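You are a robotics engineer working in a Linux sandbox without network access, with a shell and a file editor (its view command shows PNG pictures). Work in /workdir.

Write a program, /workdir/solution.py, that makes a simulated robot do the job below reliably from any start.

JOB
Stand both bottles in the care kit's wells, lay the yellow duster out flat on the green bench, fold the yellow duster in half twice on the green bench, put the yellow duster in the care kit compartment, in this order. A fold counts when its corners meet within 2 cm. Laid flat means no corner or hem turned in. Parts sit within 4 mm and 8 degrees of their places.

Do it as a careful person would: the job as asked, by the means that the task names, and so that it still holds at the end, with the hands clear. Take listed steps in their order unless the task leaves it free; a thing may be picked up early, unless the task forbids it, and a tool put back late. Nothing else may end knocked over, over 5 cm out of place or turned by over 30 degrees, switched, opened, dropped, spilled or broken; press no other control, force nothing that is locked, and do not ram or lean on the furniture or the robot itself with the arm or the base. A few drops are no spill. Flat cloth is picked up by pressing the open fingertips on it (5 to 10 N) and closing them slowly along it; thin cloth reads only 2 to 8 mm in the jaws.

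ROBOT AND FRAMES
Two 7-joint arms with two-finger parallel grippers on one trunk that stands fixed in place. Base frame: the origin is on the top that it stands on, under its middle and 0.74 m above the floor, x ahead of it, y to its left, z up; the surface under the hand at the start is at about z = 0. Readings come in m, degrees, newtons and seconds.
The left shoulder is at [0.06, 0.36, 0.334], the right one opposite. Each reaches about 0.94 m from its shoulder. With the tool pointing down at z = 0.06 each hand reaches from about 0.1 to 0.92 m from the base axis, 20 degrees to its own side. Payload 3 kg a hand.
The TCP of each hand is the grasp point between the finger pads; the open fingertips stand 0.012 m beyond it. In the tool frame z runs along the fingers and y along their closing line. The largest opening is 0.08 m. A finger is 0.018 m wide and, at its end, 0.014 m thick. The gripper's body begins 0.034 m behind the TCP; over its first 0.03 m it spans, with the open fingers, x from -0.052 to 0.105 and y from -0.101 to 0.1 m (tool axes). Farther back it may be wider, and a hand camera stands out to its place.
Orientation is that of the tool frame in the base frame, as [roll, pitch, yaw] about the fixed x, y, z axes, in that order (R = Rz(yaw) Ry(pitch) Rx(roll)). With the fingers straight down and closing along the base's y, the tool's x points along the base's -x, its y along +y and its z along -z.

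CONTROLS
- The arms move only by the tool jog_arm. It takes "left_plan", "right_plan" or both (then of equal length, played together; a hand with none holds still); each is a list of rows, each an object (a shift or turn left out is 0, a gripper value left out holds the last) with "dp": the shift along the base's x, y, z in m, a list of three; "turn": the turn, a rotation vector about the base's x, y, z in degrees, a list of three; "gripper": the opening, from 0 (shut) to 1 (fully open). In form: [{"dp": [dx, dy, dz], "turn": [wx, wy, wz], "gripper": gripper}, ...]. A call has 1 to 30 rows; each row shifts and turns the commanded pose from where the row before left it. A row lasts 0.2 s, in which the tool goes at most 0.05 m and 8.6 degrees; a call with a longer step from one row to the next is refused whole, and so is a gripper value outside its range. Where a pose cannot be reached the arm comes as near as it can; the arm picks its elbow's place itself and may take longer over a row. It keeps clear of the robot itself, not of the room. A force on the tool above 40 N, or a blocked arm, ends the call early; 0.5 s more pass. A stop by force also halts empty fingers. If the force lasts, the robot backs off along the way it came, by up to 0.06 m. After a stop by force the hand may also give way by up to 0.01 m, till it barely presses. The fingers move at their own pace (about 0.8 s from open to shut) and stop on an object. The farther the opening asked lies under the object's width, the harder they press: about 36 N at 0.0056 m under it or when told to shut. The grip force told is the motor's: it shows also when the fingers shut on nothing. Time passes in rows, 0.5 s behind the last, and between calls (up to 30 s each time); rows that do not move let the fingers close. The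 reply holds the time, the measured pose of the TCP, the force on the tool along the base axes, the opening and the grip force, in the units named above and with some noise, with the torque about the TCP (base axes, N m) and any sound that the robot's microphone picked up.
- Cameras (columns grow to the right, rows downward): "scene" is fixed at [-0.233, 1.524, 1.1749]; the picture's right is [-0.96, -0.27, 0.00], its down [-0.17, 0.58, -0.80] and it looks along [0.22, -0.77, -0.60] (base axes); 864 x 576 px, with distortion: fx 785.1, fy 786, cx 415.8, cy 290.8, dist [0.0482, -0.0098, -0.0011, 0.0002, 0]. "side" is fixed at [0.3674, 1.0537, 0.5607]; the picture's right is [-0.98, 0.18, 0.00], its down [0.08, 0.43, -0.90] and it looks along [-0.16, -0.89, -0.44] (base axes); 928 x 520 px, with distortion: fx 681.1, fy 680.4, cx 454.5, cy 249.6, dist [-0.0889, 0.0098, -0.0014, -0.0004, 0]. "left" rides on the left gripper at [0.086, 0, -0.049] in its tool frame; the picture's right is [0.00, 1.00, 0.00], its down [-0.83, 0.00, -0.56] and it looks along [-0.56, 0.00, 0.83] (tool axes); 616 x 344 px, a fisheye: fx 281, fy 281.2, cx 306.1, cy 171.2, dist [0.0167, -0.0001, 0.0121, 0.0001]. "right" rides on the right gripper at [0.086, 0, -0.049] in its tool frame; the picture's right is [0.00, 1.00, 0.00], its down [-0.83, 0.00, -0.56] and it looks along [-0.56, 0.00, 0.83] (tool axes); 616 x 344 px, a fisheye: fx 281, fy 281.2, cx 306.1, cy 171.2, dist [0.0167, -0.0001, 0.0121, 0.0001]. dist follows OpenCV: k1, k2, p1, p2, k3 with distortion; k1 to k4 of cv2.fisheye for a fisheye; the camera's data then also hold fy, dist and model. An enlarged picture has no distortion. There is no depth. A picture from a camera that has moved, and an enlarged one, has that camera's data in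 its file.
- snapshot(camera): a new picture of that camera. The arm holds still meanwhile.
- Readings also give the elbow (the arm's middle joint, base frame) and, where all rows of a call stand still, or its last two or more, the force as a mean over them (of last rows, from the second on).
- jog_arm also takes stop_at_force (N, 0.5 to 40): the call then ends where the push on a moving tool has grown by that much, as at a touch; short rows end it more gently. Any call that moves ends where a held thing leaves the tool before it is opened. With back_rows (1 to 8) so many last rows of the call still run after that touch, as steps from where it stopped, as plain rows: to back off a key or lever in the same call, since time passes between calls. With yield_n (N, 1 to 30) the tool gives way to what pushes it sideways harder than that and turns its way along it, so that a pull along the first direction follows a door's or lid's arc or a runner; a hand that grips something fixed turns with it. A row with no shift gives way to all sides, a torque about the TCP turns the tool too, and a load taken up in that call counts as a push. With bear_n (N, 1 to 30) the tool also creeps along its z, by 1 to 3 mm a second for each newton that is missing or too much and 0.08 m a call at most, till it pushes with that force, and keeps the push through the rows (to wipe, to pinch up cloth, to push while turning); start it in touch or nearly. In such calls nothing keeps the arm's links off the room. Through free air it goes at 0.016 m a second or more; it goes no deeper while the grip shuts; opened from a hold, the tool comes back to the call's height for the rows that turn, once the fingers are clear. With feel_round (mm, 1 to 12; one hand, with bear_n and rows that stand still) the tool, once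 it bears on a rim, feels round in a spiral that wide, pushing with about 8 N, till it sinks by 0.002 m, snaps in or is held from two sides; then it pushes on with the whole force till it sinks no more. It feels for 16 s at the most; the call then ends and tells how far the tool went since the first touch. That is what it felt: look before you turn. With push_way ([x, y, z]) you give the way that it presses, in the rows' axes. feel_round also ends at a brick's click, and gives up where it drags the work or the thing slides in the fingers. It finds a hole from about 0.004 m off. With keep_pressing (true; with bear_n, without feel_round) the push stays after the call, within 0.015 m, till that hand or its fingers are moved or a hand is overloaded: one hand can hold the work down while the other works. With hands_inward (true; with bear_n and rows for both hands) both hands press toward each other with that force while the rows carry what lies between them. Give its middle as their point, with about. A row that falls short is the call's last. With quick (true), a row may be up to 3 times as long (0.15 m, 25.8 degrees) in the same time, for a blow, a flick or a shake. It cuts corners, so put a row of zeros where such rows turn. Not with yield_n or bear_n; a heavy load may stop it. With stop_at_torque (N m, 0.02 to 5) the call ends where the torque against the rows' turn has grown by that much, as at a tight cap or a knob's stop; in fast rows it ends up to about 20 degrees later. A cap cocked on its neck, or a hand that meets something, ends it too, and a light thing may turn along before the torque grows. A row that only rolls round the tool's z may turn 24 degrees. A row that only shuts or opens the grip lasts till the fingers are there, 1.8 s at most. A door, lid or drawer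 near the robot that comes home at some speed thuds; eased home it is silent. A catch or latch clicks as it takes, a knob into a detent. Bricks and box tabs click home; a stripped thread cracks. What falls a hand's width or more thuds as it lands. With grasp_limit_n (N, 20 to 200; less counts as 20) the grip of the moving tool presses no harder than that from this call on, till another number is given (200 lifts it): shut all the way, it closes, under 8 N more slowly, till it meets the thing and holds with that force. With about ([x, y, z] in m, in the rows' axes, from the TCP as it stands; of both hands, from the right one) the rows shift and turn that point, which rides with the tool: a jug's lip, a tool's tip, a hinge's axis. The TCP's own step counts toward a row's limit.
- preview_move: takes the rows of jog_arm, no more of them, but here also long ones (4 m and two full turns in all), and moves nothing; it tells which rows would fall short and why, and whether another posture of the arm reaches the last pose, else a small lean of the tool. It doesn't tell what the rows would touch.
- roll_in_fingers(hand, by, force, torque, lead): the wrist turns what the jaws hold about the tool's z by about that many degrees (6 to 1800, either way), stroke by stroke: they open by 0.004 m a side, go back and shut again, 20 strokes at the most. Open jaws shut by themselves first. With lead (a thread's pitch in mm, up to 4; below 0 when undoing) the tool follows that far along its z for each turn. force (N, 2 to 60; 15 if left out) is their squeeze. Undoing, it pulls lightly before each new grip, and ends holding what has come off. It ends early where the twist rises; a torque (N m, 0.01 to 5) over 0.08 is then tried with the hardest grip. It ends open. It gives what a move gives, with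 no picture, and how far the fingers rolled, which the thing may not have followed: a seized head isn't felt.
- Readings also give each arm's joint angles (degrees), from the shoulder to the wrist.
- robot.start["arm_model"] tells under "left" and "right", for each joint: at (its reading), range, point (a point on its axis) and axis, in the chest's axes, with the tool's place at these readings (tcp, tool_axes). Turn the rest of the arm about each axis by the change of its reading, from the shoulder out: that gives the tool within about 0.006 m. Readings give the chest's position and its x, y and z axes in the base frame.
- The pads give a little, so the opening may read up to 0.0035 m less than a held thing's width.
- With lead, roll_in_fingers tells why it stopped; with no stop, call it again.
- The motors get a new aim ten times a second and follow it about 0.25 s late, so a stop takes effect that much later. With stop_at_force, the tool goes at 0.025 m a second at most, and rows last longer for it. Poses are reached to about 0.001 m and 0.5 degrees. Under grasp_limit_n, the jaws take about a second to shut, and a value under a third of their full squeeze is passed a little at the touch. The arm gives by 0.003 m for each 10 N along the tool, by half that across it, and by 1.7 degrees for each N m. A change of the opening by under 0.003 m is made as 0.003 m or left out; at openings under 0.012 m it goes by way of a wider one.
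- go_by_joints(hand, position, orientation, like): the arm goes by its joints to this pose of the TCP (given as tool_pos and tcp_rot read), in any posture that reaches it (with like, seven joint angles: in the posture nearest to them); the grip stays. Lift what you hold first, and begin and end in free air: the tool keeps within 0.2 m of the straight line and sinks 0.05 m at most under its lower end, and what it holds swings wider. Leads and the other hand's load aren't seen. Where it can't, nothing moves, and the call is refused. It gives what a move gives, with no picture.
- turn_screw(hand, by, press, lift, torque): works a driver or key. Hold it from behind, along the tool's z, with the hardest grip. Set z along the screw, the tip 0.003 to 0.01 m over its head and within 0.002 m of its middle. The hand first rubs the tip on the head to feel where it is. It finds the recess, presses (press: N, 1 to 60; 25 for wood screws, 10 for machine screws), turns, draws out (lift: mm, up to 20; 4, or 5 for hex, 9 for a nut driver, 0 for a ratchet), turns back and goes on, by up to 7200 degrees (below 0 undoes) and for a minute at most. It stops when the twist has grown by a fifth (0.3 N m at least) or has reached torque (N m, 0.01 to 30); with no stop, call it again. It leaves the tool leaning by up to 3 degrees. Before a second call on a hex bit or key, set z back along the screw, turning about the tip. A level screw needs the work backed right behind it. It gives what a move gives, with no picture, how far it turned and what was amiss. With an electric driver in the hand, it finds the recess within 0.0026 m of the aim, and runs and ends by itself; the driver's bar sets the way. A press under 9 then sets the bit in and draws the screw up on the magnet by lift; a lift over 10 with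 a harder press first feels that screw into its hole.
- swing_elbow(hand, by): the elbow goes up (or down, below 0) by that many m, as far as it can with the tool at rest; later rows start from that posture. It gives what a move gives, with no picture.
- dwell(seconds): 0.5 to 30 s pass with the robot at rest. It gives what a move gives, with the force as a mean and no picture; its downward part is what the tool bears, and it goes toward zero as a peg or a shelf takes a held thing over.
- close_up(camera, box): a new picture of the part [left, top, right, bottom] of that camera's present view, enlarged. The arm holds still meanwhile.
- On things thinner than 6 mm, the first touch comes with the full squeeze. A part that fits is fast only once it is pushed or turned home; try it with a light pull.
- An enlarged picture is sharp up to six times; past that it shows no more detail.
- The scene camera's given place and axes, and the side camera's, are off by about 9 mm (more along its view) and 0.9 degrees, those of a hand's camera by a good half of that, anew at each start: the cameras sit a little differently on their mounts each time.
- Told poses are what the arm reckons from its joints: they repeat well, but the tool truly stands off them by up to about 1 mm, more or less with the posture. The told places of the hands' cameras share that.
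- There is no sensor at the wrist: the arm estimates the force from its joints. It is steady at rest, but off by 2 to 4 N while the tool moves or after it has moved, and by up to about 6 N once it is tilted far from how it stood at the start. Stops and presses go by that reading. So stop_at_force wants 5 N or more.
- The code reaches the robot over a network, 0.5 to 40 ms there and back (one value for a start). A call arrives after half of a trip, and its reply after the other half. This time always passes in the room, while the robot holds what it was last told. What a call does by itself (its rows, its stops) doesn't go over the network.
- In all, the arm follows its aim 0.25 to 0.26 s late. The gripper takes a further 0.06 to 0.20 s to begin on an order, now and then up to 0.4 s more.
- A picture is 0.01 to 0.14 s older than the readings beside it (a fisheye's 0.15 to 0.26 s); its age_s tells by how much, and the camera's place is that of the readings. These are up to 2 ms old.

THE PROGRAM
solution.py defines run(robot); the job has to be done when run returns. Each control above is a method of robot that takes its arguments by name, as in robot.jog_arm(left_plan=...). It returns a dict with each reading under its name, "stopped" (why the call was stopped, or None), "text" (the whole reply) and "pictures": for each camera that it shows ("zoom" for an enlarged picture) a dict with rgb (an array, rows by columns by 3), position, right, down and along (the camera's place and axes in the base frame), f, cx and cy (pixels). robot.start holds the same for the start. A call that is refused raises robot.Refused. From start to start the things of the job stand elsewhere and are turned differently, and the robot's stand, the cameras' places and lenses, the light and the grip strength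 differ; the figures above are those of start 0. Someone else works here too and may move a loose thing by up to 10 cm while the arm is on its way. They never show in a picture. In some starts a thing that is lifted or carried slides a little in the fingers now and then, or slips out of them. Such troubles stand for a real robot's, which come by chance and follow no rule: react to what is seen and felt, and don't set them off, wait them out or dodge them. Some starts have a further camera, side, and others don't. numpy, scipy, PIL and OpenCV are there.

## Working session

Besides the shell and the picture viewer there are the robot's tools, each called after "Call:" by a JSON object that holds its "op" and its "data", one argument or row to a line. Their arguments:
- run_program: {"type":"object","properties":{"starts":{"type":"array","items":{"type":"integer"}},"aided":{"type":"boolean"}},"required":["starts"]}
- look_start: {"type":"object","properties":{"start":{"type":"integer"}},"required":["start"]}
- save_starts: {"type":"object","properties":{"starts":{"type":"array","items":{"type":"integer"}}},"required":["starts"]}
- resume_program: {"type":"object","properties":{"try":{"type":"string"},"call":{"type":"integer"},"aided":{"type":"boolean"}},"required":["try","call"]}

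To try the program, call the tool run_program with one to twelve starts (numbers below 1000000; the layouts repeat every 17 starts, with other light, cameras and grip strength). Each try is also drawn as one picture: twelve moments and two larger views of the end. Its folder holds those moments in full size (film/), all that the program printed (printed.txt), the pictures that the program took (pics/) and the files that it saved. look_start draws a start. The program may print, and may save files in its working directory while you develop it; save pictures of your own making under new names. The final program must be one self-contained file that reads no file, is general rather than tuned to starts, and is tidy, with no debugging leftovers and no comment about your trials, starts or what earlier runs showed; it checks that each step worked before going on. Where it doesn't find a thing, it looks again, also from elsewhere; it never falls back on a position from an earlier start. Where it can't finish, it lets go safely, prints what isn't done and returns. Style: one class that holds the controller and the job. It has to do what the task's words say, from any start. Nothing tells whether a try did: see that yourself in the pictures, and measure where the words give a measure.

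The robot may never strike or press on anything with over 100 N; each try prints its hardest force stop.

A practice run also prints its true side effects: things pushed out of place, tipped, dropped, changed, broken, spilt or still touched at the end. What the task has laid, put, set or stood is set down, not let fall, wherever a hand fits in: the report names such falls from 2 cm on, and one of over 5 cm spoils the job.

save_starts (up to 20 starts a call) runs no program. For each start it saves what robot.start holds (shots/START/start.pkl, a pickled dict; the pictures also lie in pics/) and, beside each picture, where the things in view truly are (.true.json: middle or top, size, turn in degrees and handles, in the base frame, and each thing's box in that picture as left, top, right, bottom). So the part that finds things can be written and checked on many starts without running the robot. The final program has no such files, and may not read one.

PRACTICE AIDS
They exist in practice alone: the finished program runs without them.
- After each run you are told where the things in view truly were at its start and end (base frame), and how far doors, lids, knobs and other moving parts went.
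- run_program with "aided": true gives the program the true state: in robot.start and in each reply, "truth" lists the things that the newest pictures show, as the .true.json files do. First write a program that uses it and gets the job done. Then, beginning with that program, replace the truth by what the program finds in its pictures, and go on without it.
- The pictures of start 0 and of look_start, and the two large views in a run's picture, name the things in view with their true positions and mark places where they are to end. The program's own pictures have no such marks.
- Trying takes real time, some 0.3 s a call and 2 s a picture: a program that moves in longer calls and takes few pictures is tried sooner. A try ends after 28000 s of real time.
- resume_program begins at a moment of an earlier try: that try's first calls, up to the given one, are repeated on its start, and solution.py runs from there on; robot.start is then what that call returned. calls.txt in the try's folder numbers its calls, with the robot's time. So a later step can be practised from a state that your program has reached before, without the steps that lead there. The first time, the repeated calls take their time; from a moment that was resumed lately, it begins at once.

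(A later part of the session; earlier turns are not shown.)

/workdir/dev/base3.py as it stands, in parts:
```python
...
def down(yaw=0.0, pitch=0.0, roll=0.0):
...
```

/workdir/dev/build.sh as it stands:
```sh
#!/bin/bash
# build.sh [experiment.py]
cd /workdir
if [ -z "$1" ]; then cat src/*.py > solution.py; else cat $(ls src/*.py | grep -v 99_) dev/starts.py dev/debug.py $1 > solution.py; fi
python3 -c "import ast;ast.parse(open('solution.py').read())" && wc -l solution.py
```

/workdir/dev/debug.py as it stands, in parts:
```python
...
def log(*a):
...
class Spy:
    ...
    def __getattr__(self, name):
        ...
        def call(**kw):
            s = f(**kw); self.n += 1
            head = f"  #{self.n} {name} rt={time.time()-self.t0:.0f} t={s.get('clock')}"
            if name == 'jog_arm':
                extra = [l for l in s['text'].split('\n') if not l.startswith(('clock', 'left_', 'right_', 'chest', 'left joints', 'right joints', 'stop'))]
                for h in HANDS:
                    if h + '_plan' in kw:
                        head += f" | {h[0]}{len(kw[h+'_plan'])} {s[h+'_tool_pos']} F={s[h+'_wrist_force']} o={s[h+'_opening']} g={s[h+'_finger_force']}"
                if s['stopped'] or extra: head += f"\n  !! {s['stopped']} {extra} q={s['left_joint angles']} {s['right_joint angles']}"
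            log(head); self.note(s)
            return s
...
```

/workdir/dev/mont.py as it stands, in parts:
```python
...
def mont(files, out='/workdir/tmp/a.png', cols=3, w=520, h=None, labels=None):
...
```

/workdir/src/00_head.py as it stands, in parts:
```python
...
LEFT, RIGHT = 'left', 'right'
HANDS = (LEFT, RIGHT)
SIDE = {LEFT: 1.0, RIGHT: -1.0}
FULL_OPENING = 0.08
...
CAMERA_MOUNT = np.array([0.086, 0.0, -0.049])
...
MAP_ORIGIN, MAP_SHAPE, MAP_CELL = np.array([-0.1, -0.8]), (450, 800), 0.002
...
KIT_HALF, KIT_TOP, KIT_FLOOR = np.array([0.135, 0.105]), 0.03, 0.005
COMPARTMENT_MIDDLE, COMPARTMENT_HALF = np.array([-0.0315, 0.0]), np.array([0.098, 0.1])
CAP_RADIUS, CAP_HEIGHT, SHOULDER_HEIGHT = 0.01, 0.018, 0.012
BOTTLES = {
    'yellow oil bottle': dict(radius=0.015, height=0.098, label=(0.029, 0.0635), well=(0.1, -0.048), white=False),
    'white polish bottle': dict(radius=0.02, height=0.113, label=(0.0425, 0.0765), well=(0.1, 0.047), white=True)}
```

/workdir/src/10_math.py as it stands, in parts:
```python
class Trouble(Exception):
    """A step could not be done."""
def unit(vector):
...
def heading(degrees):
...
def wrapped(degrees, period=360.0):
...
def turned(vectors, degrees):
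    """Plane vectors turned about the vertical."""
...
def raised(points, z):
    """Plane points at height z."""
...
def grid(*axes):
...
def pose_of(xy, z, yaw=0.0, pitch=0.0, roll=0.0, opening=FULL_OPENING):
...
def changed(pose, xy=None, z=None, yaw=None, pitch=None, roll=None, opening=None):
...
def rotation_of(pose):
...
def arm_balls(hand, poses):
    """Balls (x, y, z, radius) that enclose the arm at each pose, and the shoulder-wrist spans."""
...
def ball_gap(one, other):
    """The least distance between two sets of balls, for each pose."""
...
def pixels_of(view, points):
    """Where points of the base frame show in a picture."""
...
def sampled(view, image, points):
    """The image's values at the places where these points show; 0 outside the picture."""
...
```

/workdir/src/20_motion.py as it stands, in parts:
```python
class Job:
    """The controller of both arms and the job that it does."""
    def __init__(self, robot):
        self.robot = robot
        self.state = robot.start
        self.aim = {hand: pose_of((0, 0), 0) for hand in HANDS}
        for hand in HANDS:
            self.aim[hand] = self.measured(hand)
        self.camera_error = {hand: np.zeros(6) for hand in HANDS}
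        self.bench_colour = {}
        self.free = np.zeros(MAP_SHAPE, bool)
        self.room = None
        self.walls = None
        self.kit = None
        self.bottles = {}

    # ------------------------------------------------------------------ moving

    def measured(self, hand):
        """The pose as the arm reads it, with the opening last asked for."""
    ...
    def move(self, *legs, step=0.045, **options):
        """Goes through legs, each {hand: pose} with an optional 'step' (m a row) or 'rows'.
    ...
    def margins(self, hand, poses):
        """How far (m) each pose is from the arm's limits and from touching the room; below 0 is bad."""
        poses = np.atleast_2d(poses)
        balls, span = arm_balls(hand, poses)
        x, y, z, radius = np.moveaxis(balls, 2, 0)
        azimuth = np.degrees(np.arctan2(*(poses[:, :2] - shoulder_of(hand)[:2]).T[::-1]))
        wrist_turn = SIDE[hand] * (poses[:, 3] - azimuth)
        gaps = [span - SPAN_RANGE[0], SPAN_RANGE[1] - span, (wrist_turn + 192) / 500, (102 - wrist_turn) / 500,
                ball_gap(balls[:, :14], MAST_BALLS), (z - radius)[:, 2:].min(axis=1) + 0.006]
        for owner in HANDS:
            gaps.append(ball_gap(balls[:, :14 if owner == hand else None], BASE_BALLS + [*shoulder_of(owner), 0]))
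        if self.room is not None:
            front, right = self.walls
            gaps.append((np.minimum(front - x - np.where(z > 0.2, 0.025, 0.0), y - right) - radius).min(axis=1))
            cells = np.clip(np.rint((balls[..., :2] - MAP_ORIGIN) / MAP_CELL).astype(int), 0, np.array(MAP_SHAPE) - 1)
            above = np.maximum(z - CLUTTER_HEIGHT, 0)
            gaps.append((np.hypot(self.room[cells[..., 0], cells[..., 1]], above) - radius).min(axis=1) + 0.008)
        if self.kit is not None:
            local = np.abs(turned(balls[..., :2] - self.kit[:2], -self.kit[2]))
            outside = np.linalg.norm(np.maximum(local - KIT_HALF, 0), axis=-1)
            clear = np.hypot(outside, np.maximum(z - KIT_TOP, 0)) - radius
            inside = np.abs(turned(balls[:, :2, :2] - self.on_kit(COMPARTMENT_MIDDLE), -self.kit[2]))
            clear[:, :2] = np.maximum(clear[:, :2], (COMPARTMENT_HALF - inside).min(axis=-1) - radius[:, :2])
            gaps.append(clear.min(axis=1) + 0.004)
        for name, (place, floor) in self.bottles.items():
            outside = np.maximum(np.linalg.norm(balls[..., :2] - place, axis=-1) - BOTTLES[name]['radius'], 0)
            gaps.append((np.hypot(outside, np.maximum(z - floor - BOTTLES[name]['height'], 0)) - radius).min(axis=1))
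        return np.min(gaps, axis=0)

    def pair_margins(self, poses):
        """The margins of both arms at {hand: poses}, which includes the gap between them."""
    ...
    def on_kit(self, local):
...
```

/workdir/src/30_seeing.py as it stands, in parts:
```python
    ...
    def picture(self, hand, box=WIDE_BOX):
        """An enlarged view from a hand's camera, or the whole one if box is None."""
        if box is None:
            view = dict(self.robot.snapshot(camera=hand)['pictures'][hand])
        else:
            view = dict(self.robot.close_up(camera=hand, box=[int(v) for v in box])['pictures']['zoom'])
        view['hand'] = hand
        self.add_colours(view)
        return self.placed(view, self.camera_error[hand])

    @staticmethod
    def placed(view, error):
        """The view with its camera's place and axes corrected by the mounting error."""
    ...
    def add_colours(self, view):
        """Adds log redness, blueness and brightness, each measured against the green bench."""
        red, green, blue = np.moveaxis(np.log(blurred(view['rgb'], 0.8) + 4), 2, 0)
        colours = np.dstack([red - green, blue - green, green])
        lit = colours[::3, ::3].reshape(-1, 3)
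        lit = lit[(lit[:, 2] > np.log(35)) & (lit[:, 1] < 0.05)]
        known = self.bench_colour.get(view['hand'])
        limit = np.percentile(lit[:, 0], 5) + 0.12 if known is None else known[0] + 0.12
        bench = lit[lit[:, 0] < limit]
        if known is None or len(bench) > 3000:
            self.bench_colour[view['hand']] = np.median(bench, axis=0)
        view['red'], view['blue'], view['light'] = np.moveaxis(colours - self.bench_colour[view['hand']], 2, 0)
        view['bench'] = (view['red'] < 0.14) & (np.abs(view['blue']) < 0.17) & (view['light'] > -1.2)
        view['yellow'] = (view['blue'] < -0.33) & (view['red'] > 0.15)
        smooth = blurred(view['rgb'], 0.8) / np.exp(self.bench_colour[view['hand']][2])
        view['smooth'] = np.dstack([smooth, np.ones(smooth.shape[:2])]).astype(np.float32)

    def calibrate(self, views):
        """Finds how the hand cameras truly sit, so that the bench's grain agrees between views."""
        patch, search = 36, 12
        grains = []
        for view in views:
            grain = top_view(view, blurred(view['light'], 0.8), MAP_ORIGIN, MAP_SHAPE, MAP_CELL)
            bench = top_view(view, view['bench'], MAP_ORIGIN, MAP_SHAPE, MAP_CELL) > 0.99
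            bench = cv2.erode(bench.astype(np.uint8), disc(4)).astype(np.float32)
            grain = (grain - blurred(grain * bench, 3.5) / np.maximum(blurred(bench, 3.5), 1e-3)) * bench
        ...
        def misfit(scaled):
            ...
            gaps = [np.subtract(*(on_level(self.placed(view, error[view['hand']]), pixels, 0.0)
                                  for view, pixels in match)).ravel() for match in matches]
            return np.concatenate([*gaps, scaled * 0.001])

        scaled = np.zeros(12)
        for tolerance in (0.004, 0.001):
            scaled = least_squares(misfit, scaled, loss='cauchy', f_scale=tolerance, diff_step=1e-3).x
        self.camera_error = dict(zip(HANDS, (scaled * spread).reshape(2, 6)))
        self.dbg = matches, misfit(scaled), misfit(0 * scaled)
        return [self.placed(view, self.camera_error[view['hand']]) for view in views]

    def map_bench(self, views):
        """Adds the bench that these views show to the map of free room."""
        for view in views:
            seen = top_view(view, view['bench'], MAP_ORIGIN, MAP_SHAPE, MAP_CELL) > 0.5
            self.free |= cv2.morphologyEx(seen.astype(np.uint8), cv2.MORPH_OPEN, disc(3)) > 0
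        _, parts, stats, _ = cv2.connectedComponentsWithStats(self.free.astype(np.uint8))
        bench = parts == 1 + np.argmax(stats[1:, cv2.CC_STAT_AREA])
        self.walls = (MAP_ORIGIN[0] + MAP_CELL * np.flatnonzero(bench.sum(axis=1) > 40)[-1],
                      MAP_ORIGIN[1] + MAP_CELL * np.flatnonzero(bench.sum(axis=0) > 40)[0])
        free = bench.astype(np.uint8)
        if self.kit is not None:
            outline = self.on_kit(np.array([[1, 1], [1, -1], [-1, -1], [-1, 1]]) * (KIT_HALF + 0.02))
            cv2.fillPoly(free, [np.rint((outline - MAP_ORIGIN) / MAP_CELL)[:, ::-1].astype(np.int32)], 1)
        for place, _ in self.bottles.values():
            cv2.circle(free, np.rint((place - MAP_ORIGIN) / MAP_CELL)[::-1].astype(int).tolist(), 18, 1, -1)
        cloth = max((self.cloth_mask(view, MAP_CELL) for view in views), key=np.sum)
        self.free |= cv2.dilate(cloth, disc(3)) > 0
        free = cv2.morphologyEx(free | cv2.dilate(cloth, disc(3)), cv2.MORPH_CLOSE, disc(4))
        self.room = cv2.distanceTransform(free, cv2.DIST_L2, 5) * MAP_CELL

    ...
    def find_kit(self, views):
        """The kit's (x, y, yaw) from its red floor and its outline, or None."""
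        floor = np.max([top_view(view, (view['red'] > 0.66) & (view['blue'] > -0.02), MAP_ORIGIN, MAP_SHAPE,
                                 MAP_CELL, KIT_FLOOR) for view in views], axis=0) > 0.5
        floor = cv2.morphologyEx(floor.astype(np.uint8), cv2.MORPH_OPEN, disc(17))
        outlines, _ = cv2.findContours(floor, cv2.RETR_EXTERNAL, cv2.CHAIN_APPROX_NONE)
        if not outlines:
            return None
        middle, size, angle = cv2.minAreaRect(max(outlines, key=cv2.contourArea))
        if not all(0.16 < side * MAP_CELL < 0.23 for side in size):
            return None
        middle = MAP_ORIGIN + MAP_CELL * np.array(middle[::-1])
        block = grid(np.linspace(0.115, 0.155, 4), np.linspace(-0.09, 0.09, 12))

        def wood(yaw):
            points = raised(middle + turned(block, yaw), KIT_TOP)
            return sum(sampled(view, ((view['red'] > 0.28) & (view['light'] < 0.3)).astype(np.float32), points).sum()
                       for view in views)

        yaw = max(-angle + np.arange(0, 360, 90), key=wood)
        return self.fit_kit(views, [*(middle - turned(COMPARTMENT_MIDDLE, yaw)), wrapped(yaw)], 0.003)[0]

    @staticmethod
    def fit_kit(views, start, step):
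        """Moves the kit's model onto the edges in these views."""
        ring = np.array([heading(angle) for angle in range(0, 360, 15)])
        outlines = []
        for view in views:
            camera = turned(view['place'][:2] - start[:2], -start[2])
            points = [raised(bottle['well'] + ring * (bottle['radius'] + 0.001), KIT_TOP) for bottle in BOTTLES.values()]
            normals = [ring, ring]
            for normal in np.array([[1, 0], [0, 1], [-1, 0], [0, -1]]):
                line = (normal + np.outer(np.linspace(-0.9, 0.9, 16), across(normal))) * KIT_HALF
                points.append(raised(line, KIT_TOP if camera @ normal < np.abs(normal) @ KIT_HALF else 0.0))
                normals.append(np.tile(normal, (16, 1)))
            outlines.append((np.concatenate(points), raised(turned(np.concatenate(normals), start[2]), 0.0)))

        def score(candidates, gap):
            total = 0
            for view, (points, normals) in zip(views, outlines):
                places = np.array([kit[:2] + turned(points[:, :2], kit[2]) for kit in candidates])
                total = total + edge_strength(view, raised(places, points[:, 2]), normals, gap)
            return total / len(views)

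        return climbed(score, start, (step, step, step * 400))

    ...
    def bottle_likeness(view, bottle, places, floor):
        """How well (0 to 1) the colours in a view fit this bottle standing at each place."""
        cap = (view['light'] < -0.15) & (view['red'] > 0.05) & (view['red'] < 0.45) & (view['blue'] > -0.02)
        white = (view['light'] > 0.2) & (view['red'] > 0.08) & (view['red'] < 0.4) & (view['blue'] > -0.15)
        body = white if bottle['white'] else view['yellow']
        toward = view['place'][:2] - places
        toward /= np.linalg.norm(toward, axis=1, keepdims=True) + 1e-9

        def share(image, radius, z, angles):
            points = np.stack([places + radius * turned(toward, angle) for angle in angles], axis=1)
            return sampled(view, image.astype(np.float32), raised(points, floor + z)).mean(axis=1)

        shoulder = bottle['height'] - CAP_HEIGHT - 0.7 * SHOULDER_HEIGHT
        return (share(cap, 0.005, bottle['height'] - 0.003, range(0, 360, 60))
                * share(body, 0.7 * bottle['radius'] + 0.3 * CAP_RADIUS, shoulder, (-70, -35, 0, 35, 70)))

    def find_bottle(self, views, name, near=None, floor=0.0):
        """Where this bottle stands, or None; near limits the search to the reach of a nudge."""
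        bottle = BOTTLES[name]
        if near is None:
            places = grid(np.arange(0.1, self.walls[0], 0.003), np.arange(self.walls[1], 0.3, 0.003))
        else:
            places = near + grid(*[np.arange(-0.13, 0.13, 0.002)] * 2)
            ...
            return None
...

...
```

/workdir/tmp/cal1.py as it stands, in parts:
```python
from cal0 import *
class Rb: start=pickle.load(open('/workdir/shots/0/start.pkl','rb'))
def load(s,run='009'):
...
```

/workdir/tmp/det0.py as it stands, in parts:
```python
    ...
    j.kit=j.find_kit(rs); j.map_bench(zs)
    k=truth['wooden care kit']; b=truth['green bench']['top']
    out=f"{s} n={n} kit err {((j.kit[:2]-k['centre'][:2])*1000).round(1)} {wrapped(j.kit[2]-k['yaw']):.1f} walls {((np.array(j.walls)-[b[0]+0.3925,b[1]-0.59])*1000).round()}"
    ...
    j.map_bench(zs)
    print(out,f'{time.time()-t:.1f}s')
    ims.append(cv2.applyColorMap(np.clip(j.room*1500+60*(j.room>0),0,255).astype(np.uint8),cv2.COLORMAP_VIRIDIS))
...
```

View /workdir/tmp/a.png

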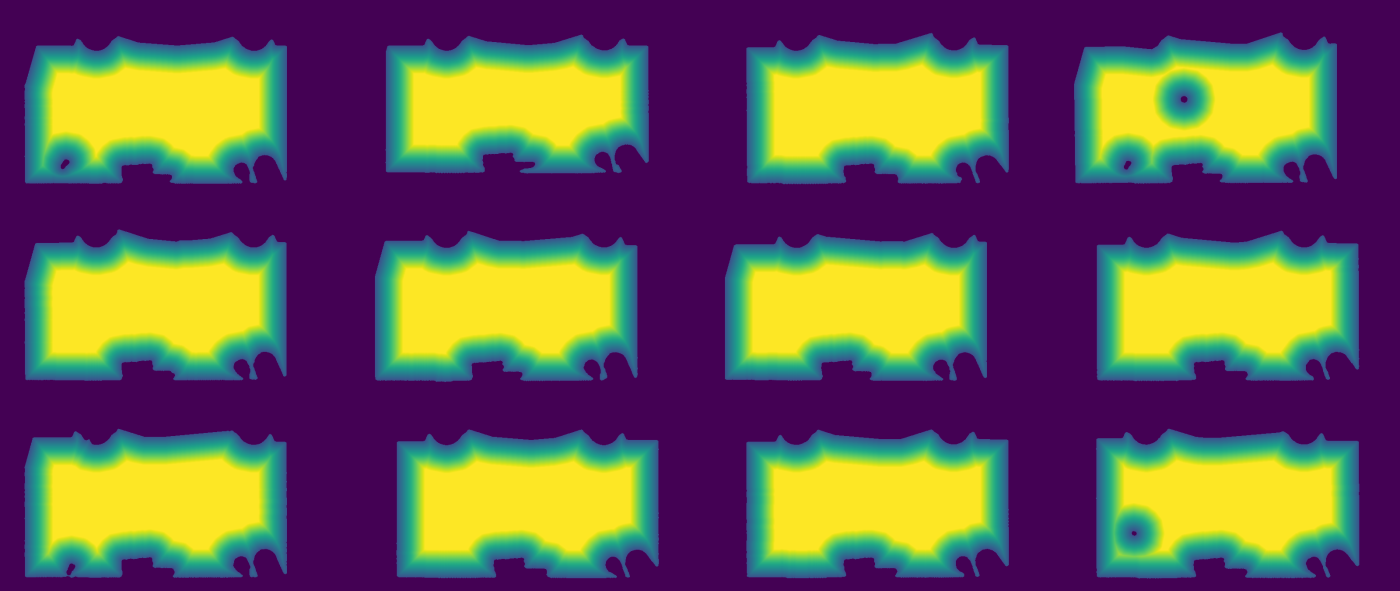

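```bash
cd /workdir/tmp; cat > det1.py <<'E'
from cal1 import *
ims=[];labs=[]
for s in (0,1,2,3,5,7,8,9,12):
    j,views,truth=load(s)
    zs=j.calibrate([v for v in views if v.get('model')!='fisheye'])
    rs=[v for v in zs if v['hand']=='right']
    for name,b in BOTTLES.items():
        c=np.array(truth[name]['centre'][:2])
        for i,v in enumerate(rs):
            l=j.bottle_likeness(v,b,c[None],0.0)[0]
            u,w=pixels_of(v,np.r_[c,b['height']-0.003]).astype(int)
            if l<0.8 and 0<u<616 and 0<w<616:
                sh=c+0.8*b['radius']*unit(v['place'][:2]-c); u2,w2=np.clip(pixels_of(v,np.r_[sh,b['height']-0.027]).astype(int),0,615)
                print(s,name[:5],i,round(l,2),'cap',[round(float(v[k][w,u]),2) for k in('red','blue','light')],'sh',[round(float(v[k][w2,u2]),2) for k in('red','blue','light')])
                ims.append(cv2.getRectSubPix(v['rgb'][...,::-1].copy(),(100,100),(int(u),int(w)))); labs.append(f'{s} {i}')
mont(ims,cols=8,w=150,labels=labs)
E
python3 det1.py
```

```text
2 white 3 0.73 cap [0.25, 0.03, -0.98] sh [0.23, 0.1, 0.55]
3 yello 0 0.0 cap [0.24, 0.16, 0.0] sh [0.58, -1.34, -0.1]
3 yello 1 0.0 cap [0.22, 0.16, -0.07] sh [0.56, -1.28, -0.06]
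3 yello 3 0.0 cap [0.23, 0.13, -0.06] sh [0.56, -1.13, -0.22]
3 white 1 0.67 cap [0.25, 0.12, -0.83] sh [0.24, 0.1, 0.68]
7 yello 3 0.68 cap [0.19, 0.16, 0.26] sh [0.52, -1.2, 0.01]
9 white 1 0.0 cap [0.22, 0.17, -0.07] sh [0.26, 0.05, 0.58]
```

View /workdir/tmp/a.png

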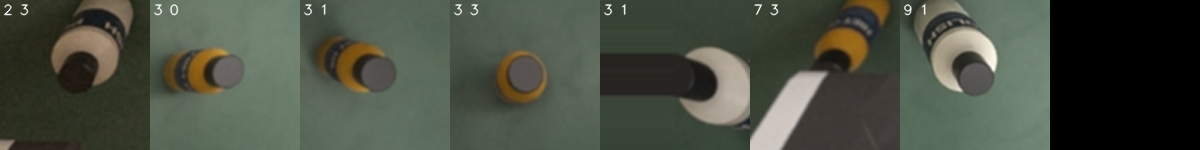

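```bash
cd /workdir; python3 - <<'E'
s=open('src/30_seeing.py').read()
s=s.replace("""        view['hand'] = hand
        self.add_colours(view)
        return self.placed(view, self.camera_error[hand])
""","""        view = self.placed(dict(view, hand=hand), self.camera_error[hand])
        self.add_colours(view)
        self.hide_fingers(view)
        return view
""")
s=s.replace("""    def calibrate(self, views):""","""    def hide_fingers(self, view):
        \"\"\"Marks the part of a view that the hand's own fingers may cover.\"\"\"
        pose = self.measured(view['hand'])
        half = self.state[view['hand'] + '_opening'] / 2
        hidden = np.zeros(view['bench'].shape, np.uint8)
        for side in (-1, 1):
            corners = grid([-0.012, 0.012], side * (half + np.array([-0.002, 0.018])), [-0.04, 0.014])
            corners[:, 1] += side * 0.012 * (corners[:, 2] < 0) * (np.abs(corners[:, 1]) > half + 0.01)
            pixels = pixels_of(view, pose[:3] + rotation_of(pose).apply(corners))
            cv2.fillConvexPoly(hidden, cv2.convexHull(np.clip(pixels, -5000, 5000).astype(np.int32)), 1)
        view['hidden'] = hidden > 0
        view['smooth'][view['hidden'], 3] = 0

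    def calibrate(self, views):""")
s=s.replace("""        self.dbg = matches, misfit(scaled), misfit(0 * scaled)
""","")
a=s.index("        cap = (view['light']"); b=s.index("        toward = view['place'][:2] - places")
s=s[:a]+"""        neutral = (view['red'] > 0.05) & (view['red'] < 0.45) & (view['blue'] > -0.12) & ~view['hidden']
"""+s[b:]
a=s.index("        def share(image"); b=s.index("    def find_bottle")
s=s[:a]+"""        def mean_of(image, radius, z, angles):
            points = np.stack([places + radius * turned(toward, angle) for angle in angles], axis=1)
            return sampled(view, image.astype(np.float32), raised(points, floor + z)).mean(axis=1)

        cap = (0.006, bottle['height'] - 0.002, range(0, 360, 60))
        shoulder = (0.7 * bottle['radius'] + 0.3 * CAP_RADIUS, bottle['height'] - CAP_HEIGHT - 0.7 * SHOULDER_HEIGHT,
                    range(-75, 76, 30))
        likeness = mean_of(neutral, *cap) * mean_of(neutral if bottle['white'] else view['yellow'], *shoulder)
        cap_light = mean_of(view['light'], *cap)
        if not bottle['white']:
            return likeness * (cap_light < 0.4)
        return (likeness * mean_of(view['light'] > 0.15, *shoulder)
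                * np.clip((mean_of(view['light'], *shoulder) - cap_light) / 0.4, 0, 1))

"""+s[b:]
s=s.replace("[-1],\n","[-1] - 0.008,\n").replace("> 40)[0])","> 40)[0] + 0.008)").replace(".tolist(), 18, 1, -1)",".tolist(), 25, 1, -1)")
s+='''
    def survey(self):
        """Looks over the bench from several poses with both hands, calibrates, and finds the things."""
        views = []
        for x, y, z, yaw, pitch, roll in ((0.42, 0.33, 0.4, 0, 15, 0), (0.45, 0.22, 0.33, -65, 25, 0),
                                          (0.4, 0.36, 0.3, 35, 5, 0), (0.44, 0.2, 0.36, 0, 18, 12)):
            self.move({hand: pose_of((x, side * y), z, side * yaw, pitch, side * roll) for hand, side in SIDE.items()},
                      {'rows': 1})
            views += [self.picture(hand) for hand in HANDS]
        views = self.calibrate(views)
        self.map_bench(views)
        self.kit = self.find_kit(views)
        for name in BOTTLES:
            place = self.find_bottle(views, name)
            if place is not None:
                self.bottles[name] = (place, 0.0)
        self.map_bench(views)

    def look_at(self, hand, target, distance=0.3, yaw=None):
        """Takes a picture of a point from about that far, from a pose that is free and close by."""
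        options = grid(np.arange(-180, 181, 15), [5, 15, 26, 36, 46], [-20, 0, 20], [distance, distance * 1.25])
        poses = np.column_stack([np.zeros((len(options), 3)), options[:, :3], np.full(len(options), self.aim[hand][6])])
        sight = np.array([-np.sin(np.radians(28)), 0, np.cos(np.radians(28))])
        poses[:, :3] = target - rotation_of(poses).apply(CAMERA_MOUNT + options[:, 3:] * sight)
        cost = (np.abs(poses[:, 3] - (self.aim[hand][3] if yaw is None else yaw)) / (90 if yaw is None else 30)
                + np.hypot(poses[:, 4] - 26, poses[:, 5]) / 20 + options[:, 3] / distance
                + 300 * np.maximum(0.015 - self.pair_margins({hand: poses}), 0))
        self.travel({hand: poses[np.argmin(cost)]})
        return self.picture(hand)
'''
s=s.replace("""    def fit_kit(views, start, step):""","""    def fit_kit(views, start, step):""")
s=s.replace("""        return self.fit_kit(views, [*(middle - turned(COMPARTMENT_MIDDLE, yaw)), wrapped(yaw)], 0.003)[0]""",
"""        views = sorted(views, key=lambda view: np.linalg.norm(view['place'][:2] - middle))[:4]
        return self.fit_kit(views, [*(middle - turned(COMPARTMENT_MIDDLE, yaw)), wrapped(yaw)], 0.003)[0]""")
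open('src/30_seeing.py','w').write(s)

s=open('src/20_motion.py').read()
s=s.replace("        self.bottles = {}\n","        self.bottles = {}\n        self.load = {}\n")
s=s.replace("""        balls, span = arm_balls(hand, poses)
""","""        balls, span = arm_balls(hand, poses)
        if hand in self.load:
            balls = np.concatenate([balls, self.load[hand] + np.pad(poses[:, None, :3], ((0, 0), (0, 0), (0, 1)))], axis=1)
""")
s=s.replace("""            gaps.append(ball_gap(balls[:, :14 if owner == hand else None]""","""            gaps.append(ball_gap(balls[:, :14 if owner == hand else 20]""")
s+='''
    def route(self, hand, goal, height):
        """Poses from the present one to the goal: up to this height, across past everything, and down."""
        begin = self.aim[hand]
        first, last = changed(begin, z=max(begin[2], height)), changed(goal, z=max(goal[2], height))
        middle = (first + last) / 2
        vias = [middle] + [changed(middle, xy=middle[:2] + shift) for shift in grid(*[np.arange(-3, 4) * 0.05] * 2)]
        if hand not in self.load:
            vias += [changed(via, z=max(middle[2], z), pitch=pitch, roll=0) for via in vias[1::3]
                     for z, pitch in ((0.22, middle[4]), (0.22, 0), (0.35, 0))]
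        vias = np.array(vias)
        share = np.linspace(0, 1, 9)[1:, None, None]
        samples = np.concatenate([first + (vias - first) * share, vias + (last - vias) * share[:-1]])
        ends = min(0.008, *self.margins(hand, [first, last]))
        lack = np.maximum(ends - self.margins(hand, samples.reshape(-1, 7)).reshape(-1, len(vias)).min(axis=0), 0)
        length = sum(np.linalg.norm((vias - end)[:, :6] * [1, 1, 1, 0, 0.002, 0.002], axis=1) for end in (first, last))
        via = vias[np.argmin(length + 100 * lack)]
        return [begin, first, changed(via, opening=goal[6]), last, goal]

    def travel(self, goals, height=0.15, **options):
        """Takes hands to their goals through free air, together if they keep apart, else in turn."""
        routes = {hand: self.route(hand, goal, height) for hand, goal in goals.items()}
        orders = [[tuple(goals)]] + ([[(LEFT,), (RIGHT,)], [(RIGHT,), (LEFT,)]] if len(goals) > 1 else [])
        plans = []
        for order in orders:
            legs, track = [], [dict(self.aim)]
            for hands, index in itertools.product(order, range(1, 5)):
                leg = {hand: routes[hand][index] for hand in hands}
                if any(np.abs(pose - track[-1][hand])[:6].max() > 1e-4 for hand, pose in leg.items()):
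                    legs.append(leg)
                    track.append({**track[-1], **leg})
            plans.append((min(self.least_gap(track), 0.01), legs))
        gap, legs = max(plans, key=lambda plan: plan[0])
        if gap < -0.012:
            raise Trouble('the arms are in each other\\'s way')
        if not self.move(*legs, dict(goals), **options):
            raise Trouble('a move fell short: ' + str(self.state['stopped'] or 'out of reach'))

    @staticmethod
    def least_gap(track):
        """The least distance between the arms along a track of {hand: pose} for both."""
        steps = np.linspace(0, len(track) - 1, 8 * len(track))[1:]
        balls = []
        for hand in HANDS:
            poses = np.array([stop[hand] for stop in track])
            poses = np.column_stack([np.interp(steps, range(len(track)), column) for column in poses.T])
            balls.append(arm_balls(hand, poses)[0])
        return ball_gap(*balls).min()

    def resting(self, hand):
        """A pose high on the hand's own side, out of the other's way."""
        return pose_of((0.36, 0.42 * SIDE[hand]), 0.42, 0, 10)
'''
open('src/20_motion.py','w').write(s)
E
cat > src/40_bottles.py <<'E'

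    # ------------------------------------------------------------------ bottles

    def plan_carry(self, name):
        """The hand, and its poses at the bottle's cap and over the well, for carrying it upright."""
        bottle, (place, floor) = BOTTLES[name], self.bottles[name]
        well, grip = self.on_kit(bottle['well']), bottle['height'] - 0.004
        others, self.bottles = self.bottles, {key: spot for key, spot in self.bottles.items() if key != name}
        yaws, plans = np.arange(-180.0, 181.0, 10.0), []
        for hand, pitch in itertools.product(HANDS, range(-40, 65, 10)):
            picks = np.array([pose_of(place, floor + grip, yaw, pitch, opening=0.06) for yaw in yaws])
            drops = np.array([pose_of(well, KIT_FLOOR + grip, yaw, pitch, opening=0.04) for yaw in yaws])
            lacks = [np.maximum(0.012 - np.minimum(self.margins(hand, poses),
                                                   self.margins(hand, changed(poses, z=poses[0, 2] + rise))), 0)
                     for poses, rise in ((picks, 0.07), (drops, 0.05))]
            cost = (300 * np.add.outer(*lacks) + np.abs(np.subtract.outer(yaws, yaws)) / 150
                    + np.abs(yaws - self.aim[hand][3])[:, None] / 200 + abs(pitch) / (40 if pitch > 0 else 25)
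                    + (1.5 if hand == LEFT else 0))
            pick, drop = np.unravel_index(np.argmin(cost), cost.shape)
            plans.append((cost.min(), hand, picks[pick], drops[drop]))
        self.bottles = others
        return min(plans, key=lambda plan: plan[0])[1:]

    def take_bottle(self, name):
        """Grips the bottle by its cap. Returns the hand and its pose at the well, or None."""
        hand, pick, drop = self.plan_carry(name)
        other = LEFT if hand == RIGHT else RIGHT
        self.travel({hand: changed(pick, z=pick[2] + 0.06, opening=FULL_OPENING), other: self.resting(other)})
        place, floor = self.bottles.pop(name)
        seen = self.find_bottle([self.picture(hand, NEAR_BOX)], name, place, floor)
        if seen is None:
            return None
        if np.linalg.norm(seen - place) > 0.015:
            self.bottles[name] = (seen, floor)
            return None
        pick = changed(pick, xy=seen)
        if self.move({hand: changed(pick, z=pick[2] + 0.04)}, {hand: pick, 'step': 0.02}, {'rows': 1}):
            self.move({hand: changed(pick, opening=0.03)}, {hand: changed(pick, opening=0.0)}, {'rows': 1})
        if self.holds_cap(hand):
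            return hand, drop
        self.let_go(hand, 0.06, 0.08)
        return None

    def holds_cap(self, hand):
        return abs(self.state[hand + '_opening'] - 2 * CAP_RADIUS + 0.001) < 0.004 and self.aim[hand][6] == 0

    def let_go(self, hand, opening, rise):
        """Opens the jaws where they are and lifts the hand."""
        self.load.pop(hand, None)
        pose = changed(self.aim[hand], opening=opening)
        self.move({hand: pose}, {hand: changed(pose, z=pose[2] + rise), 'step': 0.03})

    def set_in_well(self, hand, name, drop):
        """Carries the held bottle low to its well and eases it in."""
        bottle, seated = BOTTLES[name], drop[2]
        rise = KIT_TOP - KIT_FLOOR + 0.008
        self.load[hand] = np.array([[0, 0, -depth, bottle['radius']]
                                    for depth in (0.03, 0.055, bottle['height'] - bottle['radius'] - 0.006)])
        over = changed(drop, z=seated + rise, opening=0.0)
        aside = changed(over, xy=over[:2] + (0.035 + 0.0004 * max(over[4], 0)) * heading(over[3]))
        if self.margins(hand, aside)[0] < 0:
            aside = over
        self.travel({hand: aside}, over[2], step=0.03)
        view = self.picture(hand, NEAR_BOX)
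        self.kit, score = self.fit_kit([view], self.kit, 0.001)
        log('kit', self.kit, score, 'aside', aside[:2] - over[:2])
        over = changed(over, xy=self.on_kit(bottle['well']))
        self.move({hand: over}, {'rows': 1})
        self.move({hand: changed(over, z=seated - 0.002)}, step=0.005, stop_at_force=6)
        log('RES first', name, self.aim[hand][2] - seated, over)
        if self.aim[hand][2] > seated + 0.012:
            self.move({hand: self.aim[hand], 'rows': 2}, bear_n=10, feel_round=4, push_way=[0, 0, -1])
            log('RES felt', name, self.aim[hand][2] - seated, self.aim[hand][:2] - over[:2])
        self.let_go(hand, 0.04, 0.06)

    def stow_bottle(self, name):
        bottle = BOTTLES[name]
        for _ in range(6):
            if name not in self.bottles:
                raise Trouble('lost the ' + name)
            held = self.take_bottle(name)
            if held:
                self.set_in_well(held[0], name, held[1])
                well = self.on_kit(bottle['well'])
                place = self.find_bottle([self.picture(held[0], NEAR_BOX)], name, well, KIT_FLOOR)
                log('RES check', name, None if place is None else place - well)
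                self.bottles[name] = (well, KIT_FLOOR)
                return
E
sed -i 's/^WIDE_BOX = .*/WIDE_BOX, NEAR_BOX = (126, 0, 486, 270), (156, 0, 456, 240)/' src/00_head.py
cat > dev/e_bottle.py <<'E'

def run(robot):
    j = Job(Spy(robot))
    j.survey()
    log(j.kit, j.bottles, j.walls, j.camera_error)
    for name in BOTTLES:
        log('PLAN', j.plan_carry(name))
        j.stow_bottle(name)
E
dev/build.sh dev/e_bottle.py; cd tmp; cat > plan0.py <<'E'
from cal0 import *
import json
class Rb: start=pickle.load(open('/workdir/shots/0/start.pkl','rb'))
for s in range(17):
    T={}
    import glob
    for f in glob.glob(f'../shots/{s}/pics/*.true.json'):
        for t in json.load(open(f))['things']: T[t['name']]=t
    j=Job(Rb); k=T['wooden care kit']; j.kit=np.r_[k['centre'][:2],k['yaw']]
    b=T['green bench']['top']; j.walls=(b[0]+0.39,b[1]-0.59); j.room=np.ones(MAP_SHAPE)
    for n in BOTTLES:
        if n in T: j.bottles[n]=(np.array(T[n]['centre'][:2]),0.0)
    for n in list(j.bottles):
        t=time.time(); h,p,d=j.plan_carry(n); o=j.bottles.pop(n)
        m=j.margins(h,[p,d]); j.aim[h]=changed(p,opening=0); j.load[h]=np.array([[0,0,-x,BOTTLES[n]['radius']] for x in (0.03,0.055,BOTTLES[n]['height']-BOTTLES[n]['radius']-0.006)])
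        r=j.route(h,changed(d,z=d[2]+0.033,opening=0),d[2]+0.033)
        tr=np.concatenate([np.linspace(r[1],r[2],10),np.linspace(r[2],r[3],10)]); mm=j.margins(h,tr).min(); j.load={}
        print(s,n[:5],h,p[:5].round(2),d[:5].round(2),m,'route',round(mm,3),(r[2]-(r[1]+r[3])/2)[:2].round(2),f'{time.time()-t:.1f}')
        j.bottles[n]=(d[:2],0.005)
E
python3 plan0.py
```

```text
774 solution.py
0 yello right [  0.65  -0.31   0.09   0.   -20.  ] [  0.47  -0.48   0.1    0.   -20.  ] [0.04  0.024] route 0.014 [0. 0.] 0.1
0 white right [ 0.6  -0.47  0.11  0.    0.  ] [ 0.45 -0.38  0.11  0.    0.  ] [0.044 0.042] route 0.014 [0. 0.] 0.1
1 yello right [ 0.54 -0.19  0.09 30.    0.  ] [ 0.56 -0.52  0.1  30.    0.  ] [0.036 0.015] route 0.014 [0. 0.] 0.1
1 white right [ 0.46 -0.3   0.11 30.    0.  ] [ 0.55 -0.42  0.11 30.    0.  ] [0.062 0.028] route 0.014 [0. 0.] 0.1
2 yello right [ 0.5  -0.17  0.09  0.   20.  ] [ 0.33 -0.28  0.1   0.   20.  ] [0.026 0.015] route 0.014 [0. 0.] 0.1
2 white right [ 0.53 -0.3   0.11 60.   50.  ] [ 0.24 -0.31  0.11 50.   50.  ] [0.026 0.013] route 0.014 [ 0.   -0.05] 0.1
3 yello right [ 0.36 -0.19  0.09  0.   10.  ] [ 0.38 -0.41  0.1   0.   10.  ] [0.033 0.015] route 0.008 [0.  0.1] 0.1
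3 white right [  0.6   -0.42   0.11  50.   -10.  ] [  0.39  -0.32   0.11 150.   -10.  ] [0.03  0.016] route 0.014 [0. 0.] 0.1
4 yello right [  0.59  -0.3    0.09 100.    30.  ] [ 0.33 -0.34  0.1  50.   30.  ] [0.033 0.022] route 0.009 [0.05 0.05] 0.1
4 white right [ 0.47 -0.34  0.11 40.   50.  ] [ 0.24 -0.33  0.11 40.   50.  ] [0.037 0.017] route 0.012 [0.   0.05] 0.1
5 yello right [ 0.6  -0.47  0.09 90.   60.  ] [ 0.21 -0.47  0.1  20.   60.  ] [0.027 0.022] route 0.014 [0. 0.] 0.1
5 white right [ 0.5  -0.24  0.11 20.   30.  ] [ 0.3  -0.48  0.11 20.   30.  ] [0.037 0.017] route 0.014 [0. 0.] 0.1
6 yello right [  0.58  -0.39   0.09 -90.    60.  ] [  0.2   -0.32   0.1  -10.    60.  ] [0.016 0.02 ] route 0.014 [0.1 0.1] 0.1
6 white right [  0.48  -0.38   0.11 -50.    60.  ] [  0.19  -0.41   0.11 -50.    60.  ] [0.033 0.018] route 0.014 [0. 0.] 0.1
7 yello right [  0.57  -0.35   0.09 -70.    30.  ] [  0.31  -0.44   0.1  -40.    30.  ] [0.018 0.012] route 0.012 [0. 0.] 0.1
7 white right [  0.58  -0.21   0.11 -60.    10.  ] [  0.39  -0.4    0.11 -60.    10.  ] [0.028 0.014] route 0.014 [0. 0.] 0.1
8 yello right [ 0.58 -0.25  0.09  0.    0.  ] [ 0.41 -0.42  0.1   0.    0.  ] [0.069 0.016] route 0.014 [0. 0.] 0.1
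8 white right [  0.65  -0.45   0.11  20.   -20.  ] [  0.37  -0.33   0.11 140.   -20.  ] [0.033 0.014] route 0.014 [0. 0.] 0.1
9 yello right [ 0.55 -0.26  0.09 70.   60.  ] [ 0.22 -0.47  0.1  20.   60.  ] [0.027 0.025] route 0.014 [0. 0.] 0.1
9 white right [ 0.41 -0.12  0.11 40.   40.  ] [ 0.31 -0.5   0.11 40.   40.  ] [0.117 0.019] route 0.014 [0. 0.] 0.1
10 yello right [  0.51  -0.31   0.09 -50.    20.  ] [  0.28  -0.54   0.1  -50.    20.  ] [0.015 0.014] route 0.014 [0. 0.] 0.1
10 white right [  0.5   -0.4    0.11 -50.    10.  ] [  0.37  -0.51   0.11 -50.    10.  ] [0.097 0.037] route 0.014 [0. 0.] 0.1
11 yello right [  0.55  -0.4    0.09 110.    40.  ] [ 0.27 -0.35  0.1  30.   40.  ] [0.038 0.016] route 0.014 [0. 0.] 0.1
11 white right [ 0.42 -0.22  0.11 30.   50.  ] [ 0.22 -0.43  0.11 10.   50.  ] [0.015 0.013] route 0.012 [ 0.   -0.05] 0.1
12 yello right [  0.58  -0.22   0.09 -80.    60.  ] [ 0.25 -0.47  0.1  10.   60.  ] [0.014 0.019] route 0.014 [0. 0.] 0.1
12 white right [ 0.46 -0.16  0.11 10.   20.  ] [ 0.34 -0.46  0.11 10.   20.  ] [0.105 0.017] route 0.014 [0. 0.] 0.1
13 yello right [ 0.26 -0.32  0.09  0.   40.  ] [  0.19  -0.52   0.1  -30.    40.  ] [0.014 0.015] route 0.014 [0.05 0.  ] 0.1
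13 white right [ 0.42 -0.25  0.11 30.   60.  ] [ 0.22 -0.61  0.11 30.   60.  ] [0.037 0.001] route 0.001 [0. 0.] 0.1
14 yello right [  0.62  -0.33   0.09 130.    30.  ] [ 0.32 -0.26  0.1  70.   30.  ] [0.042 0.019] route 0.014 [0. 0.] 0.1
14 white left [  0.42  -0.06   0.11 -10.    10.  ] [  0.23  -0.3    0.11 -10.    10.  ] [0.124 0.02 ] route 0.009 [0. 0.] 0.1
15 yello right [ 0.26 -0.37  0.09  0.   40.  ] [ 0.38 -0.28  0.1   0.   40.  ] [0.019 0.043] route 0.014 [0. 0.] 0.1
15 white right [ 0.5  -0.39  0.11  0.    0.  ] [ 0.47 -0.28  0.11  0.    0.  ] [0.078 0.041] route 0.014 [0. 0.] 0.1
16 yello right [ 0.52 -0.33  0.09  0.   10.  ] [ 0.38 -0.32  0.1   0.   10.  ] [0.048 0.013] route 0.014 [0. 0.] 0.1
16 white right [  0.63  -0.38   0.11 130.    40.  ] [ 0.3  -0.27  0.11 80.   40.  ] [0.031 0.012] route 0.01 [-0.05  0.05] 0.1
```

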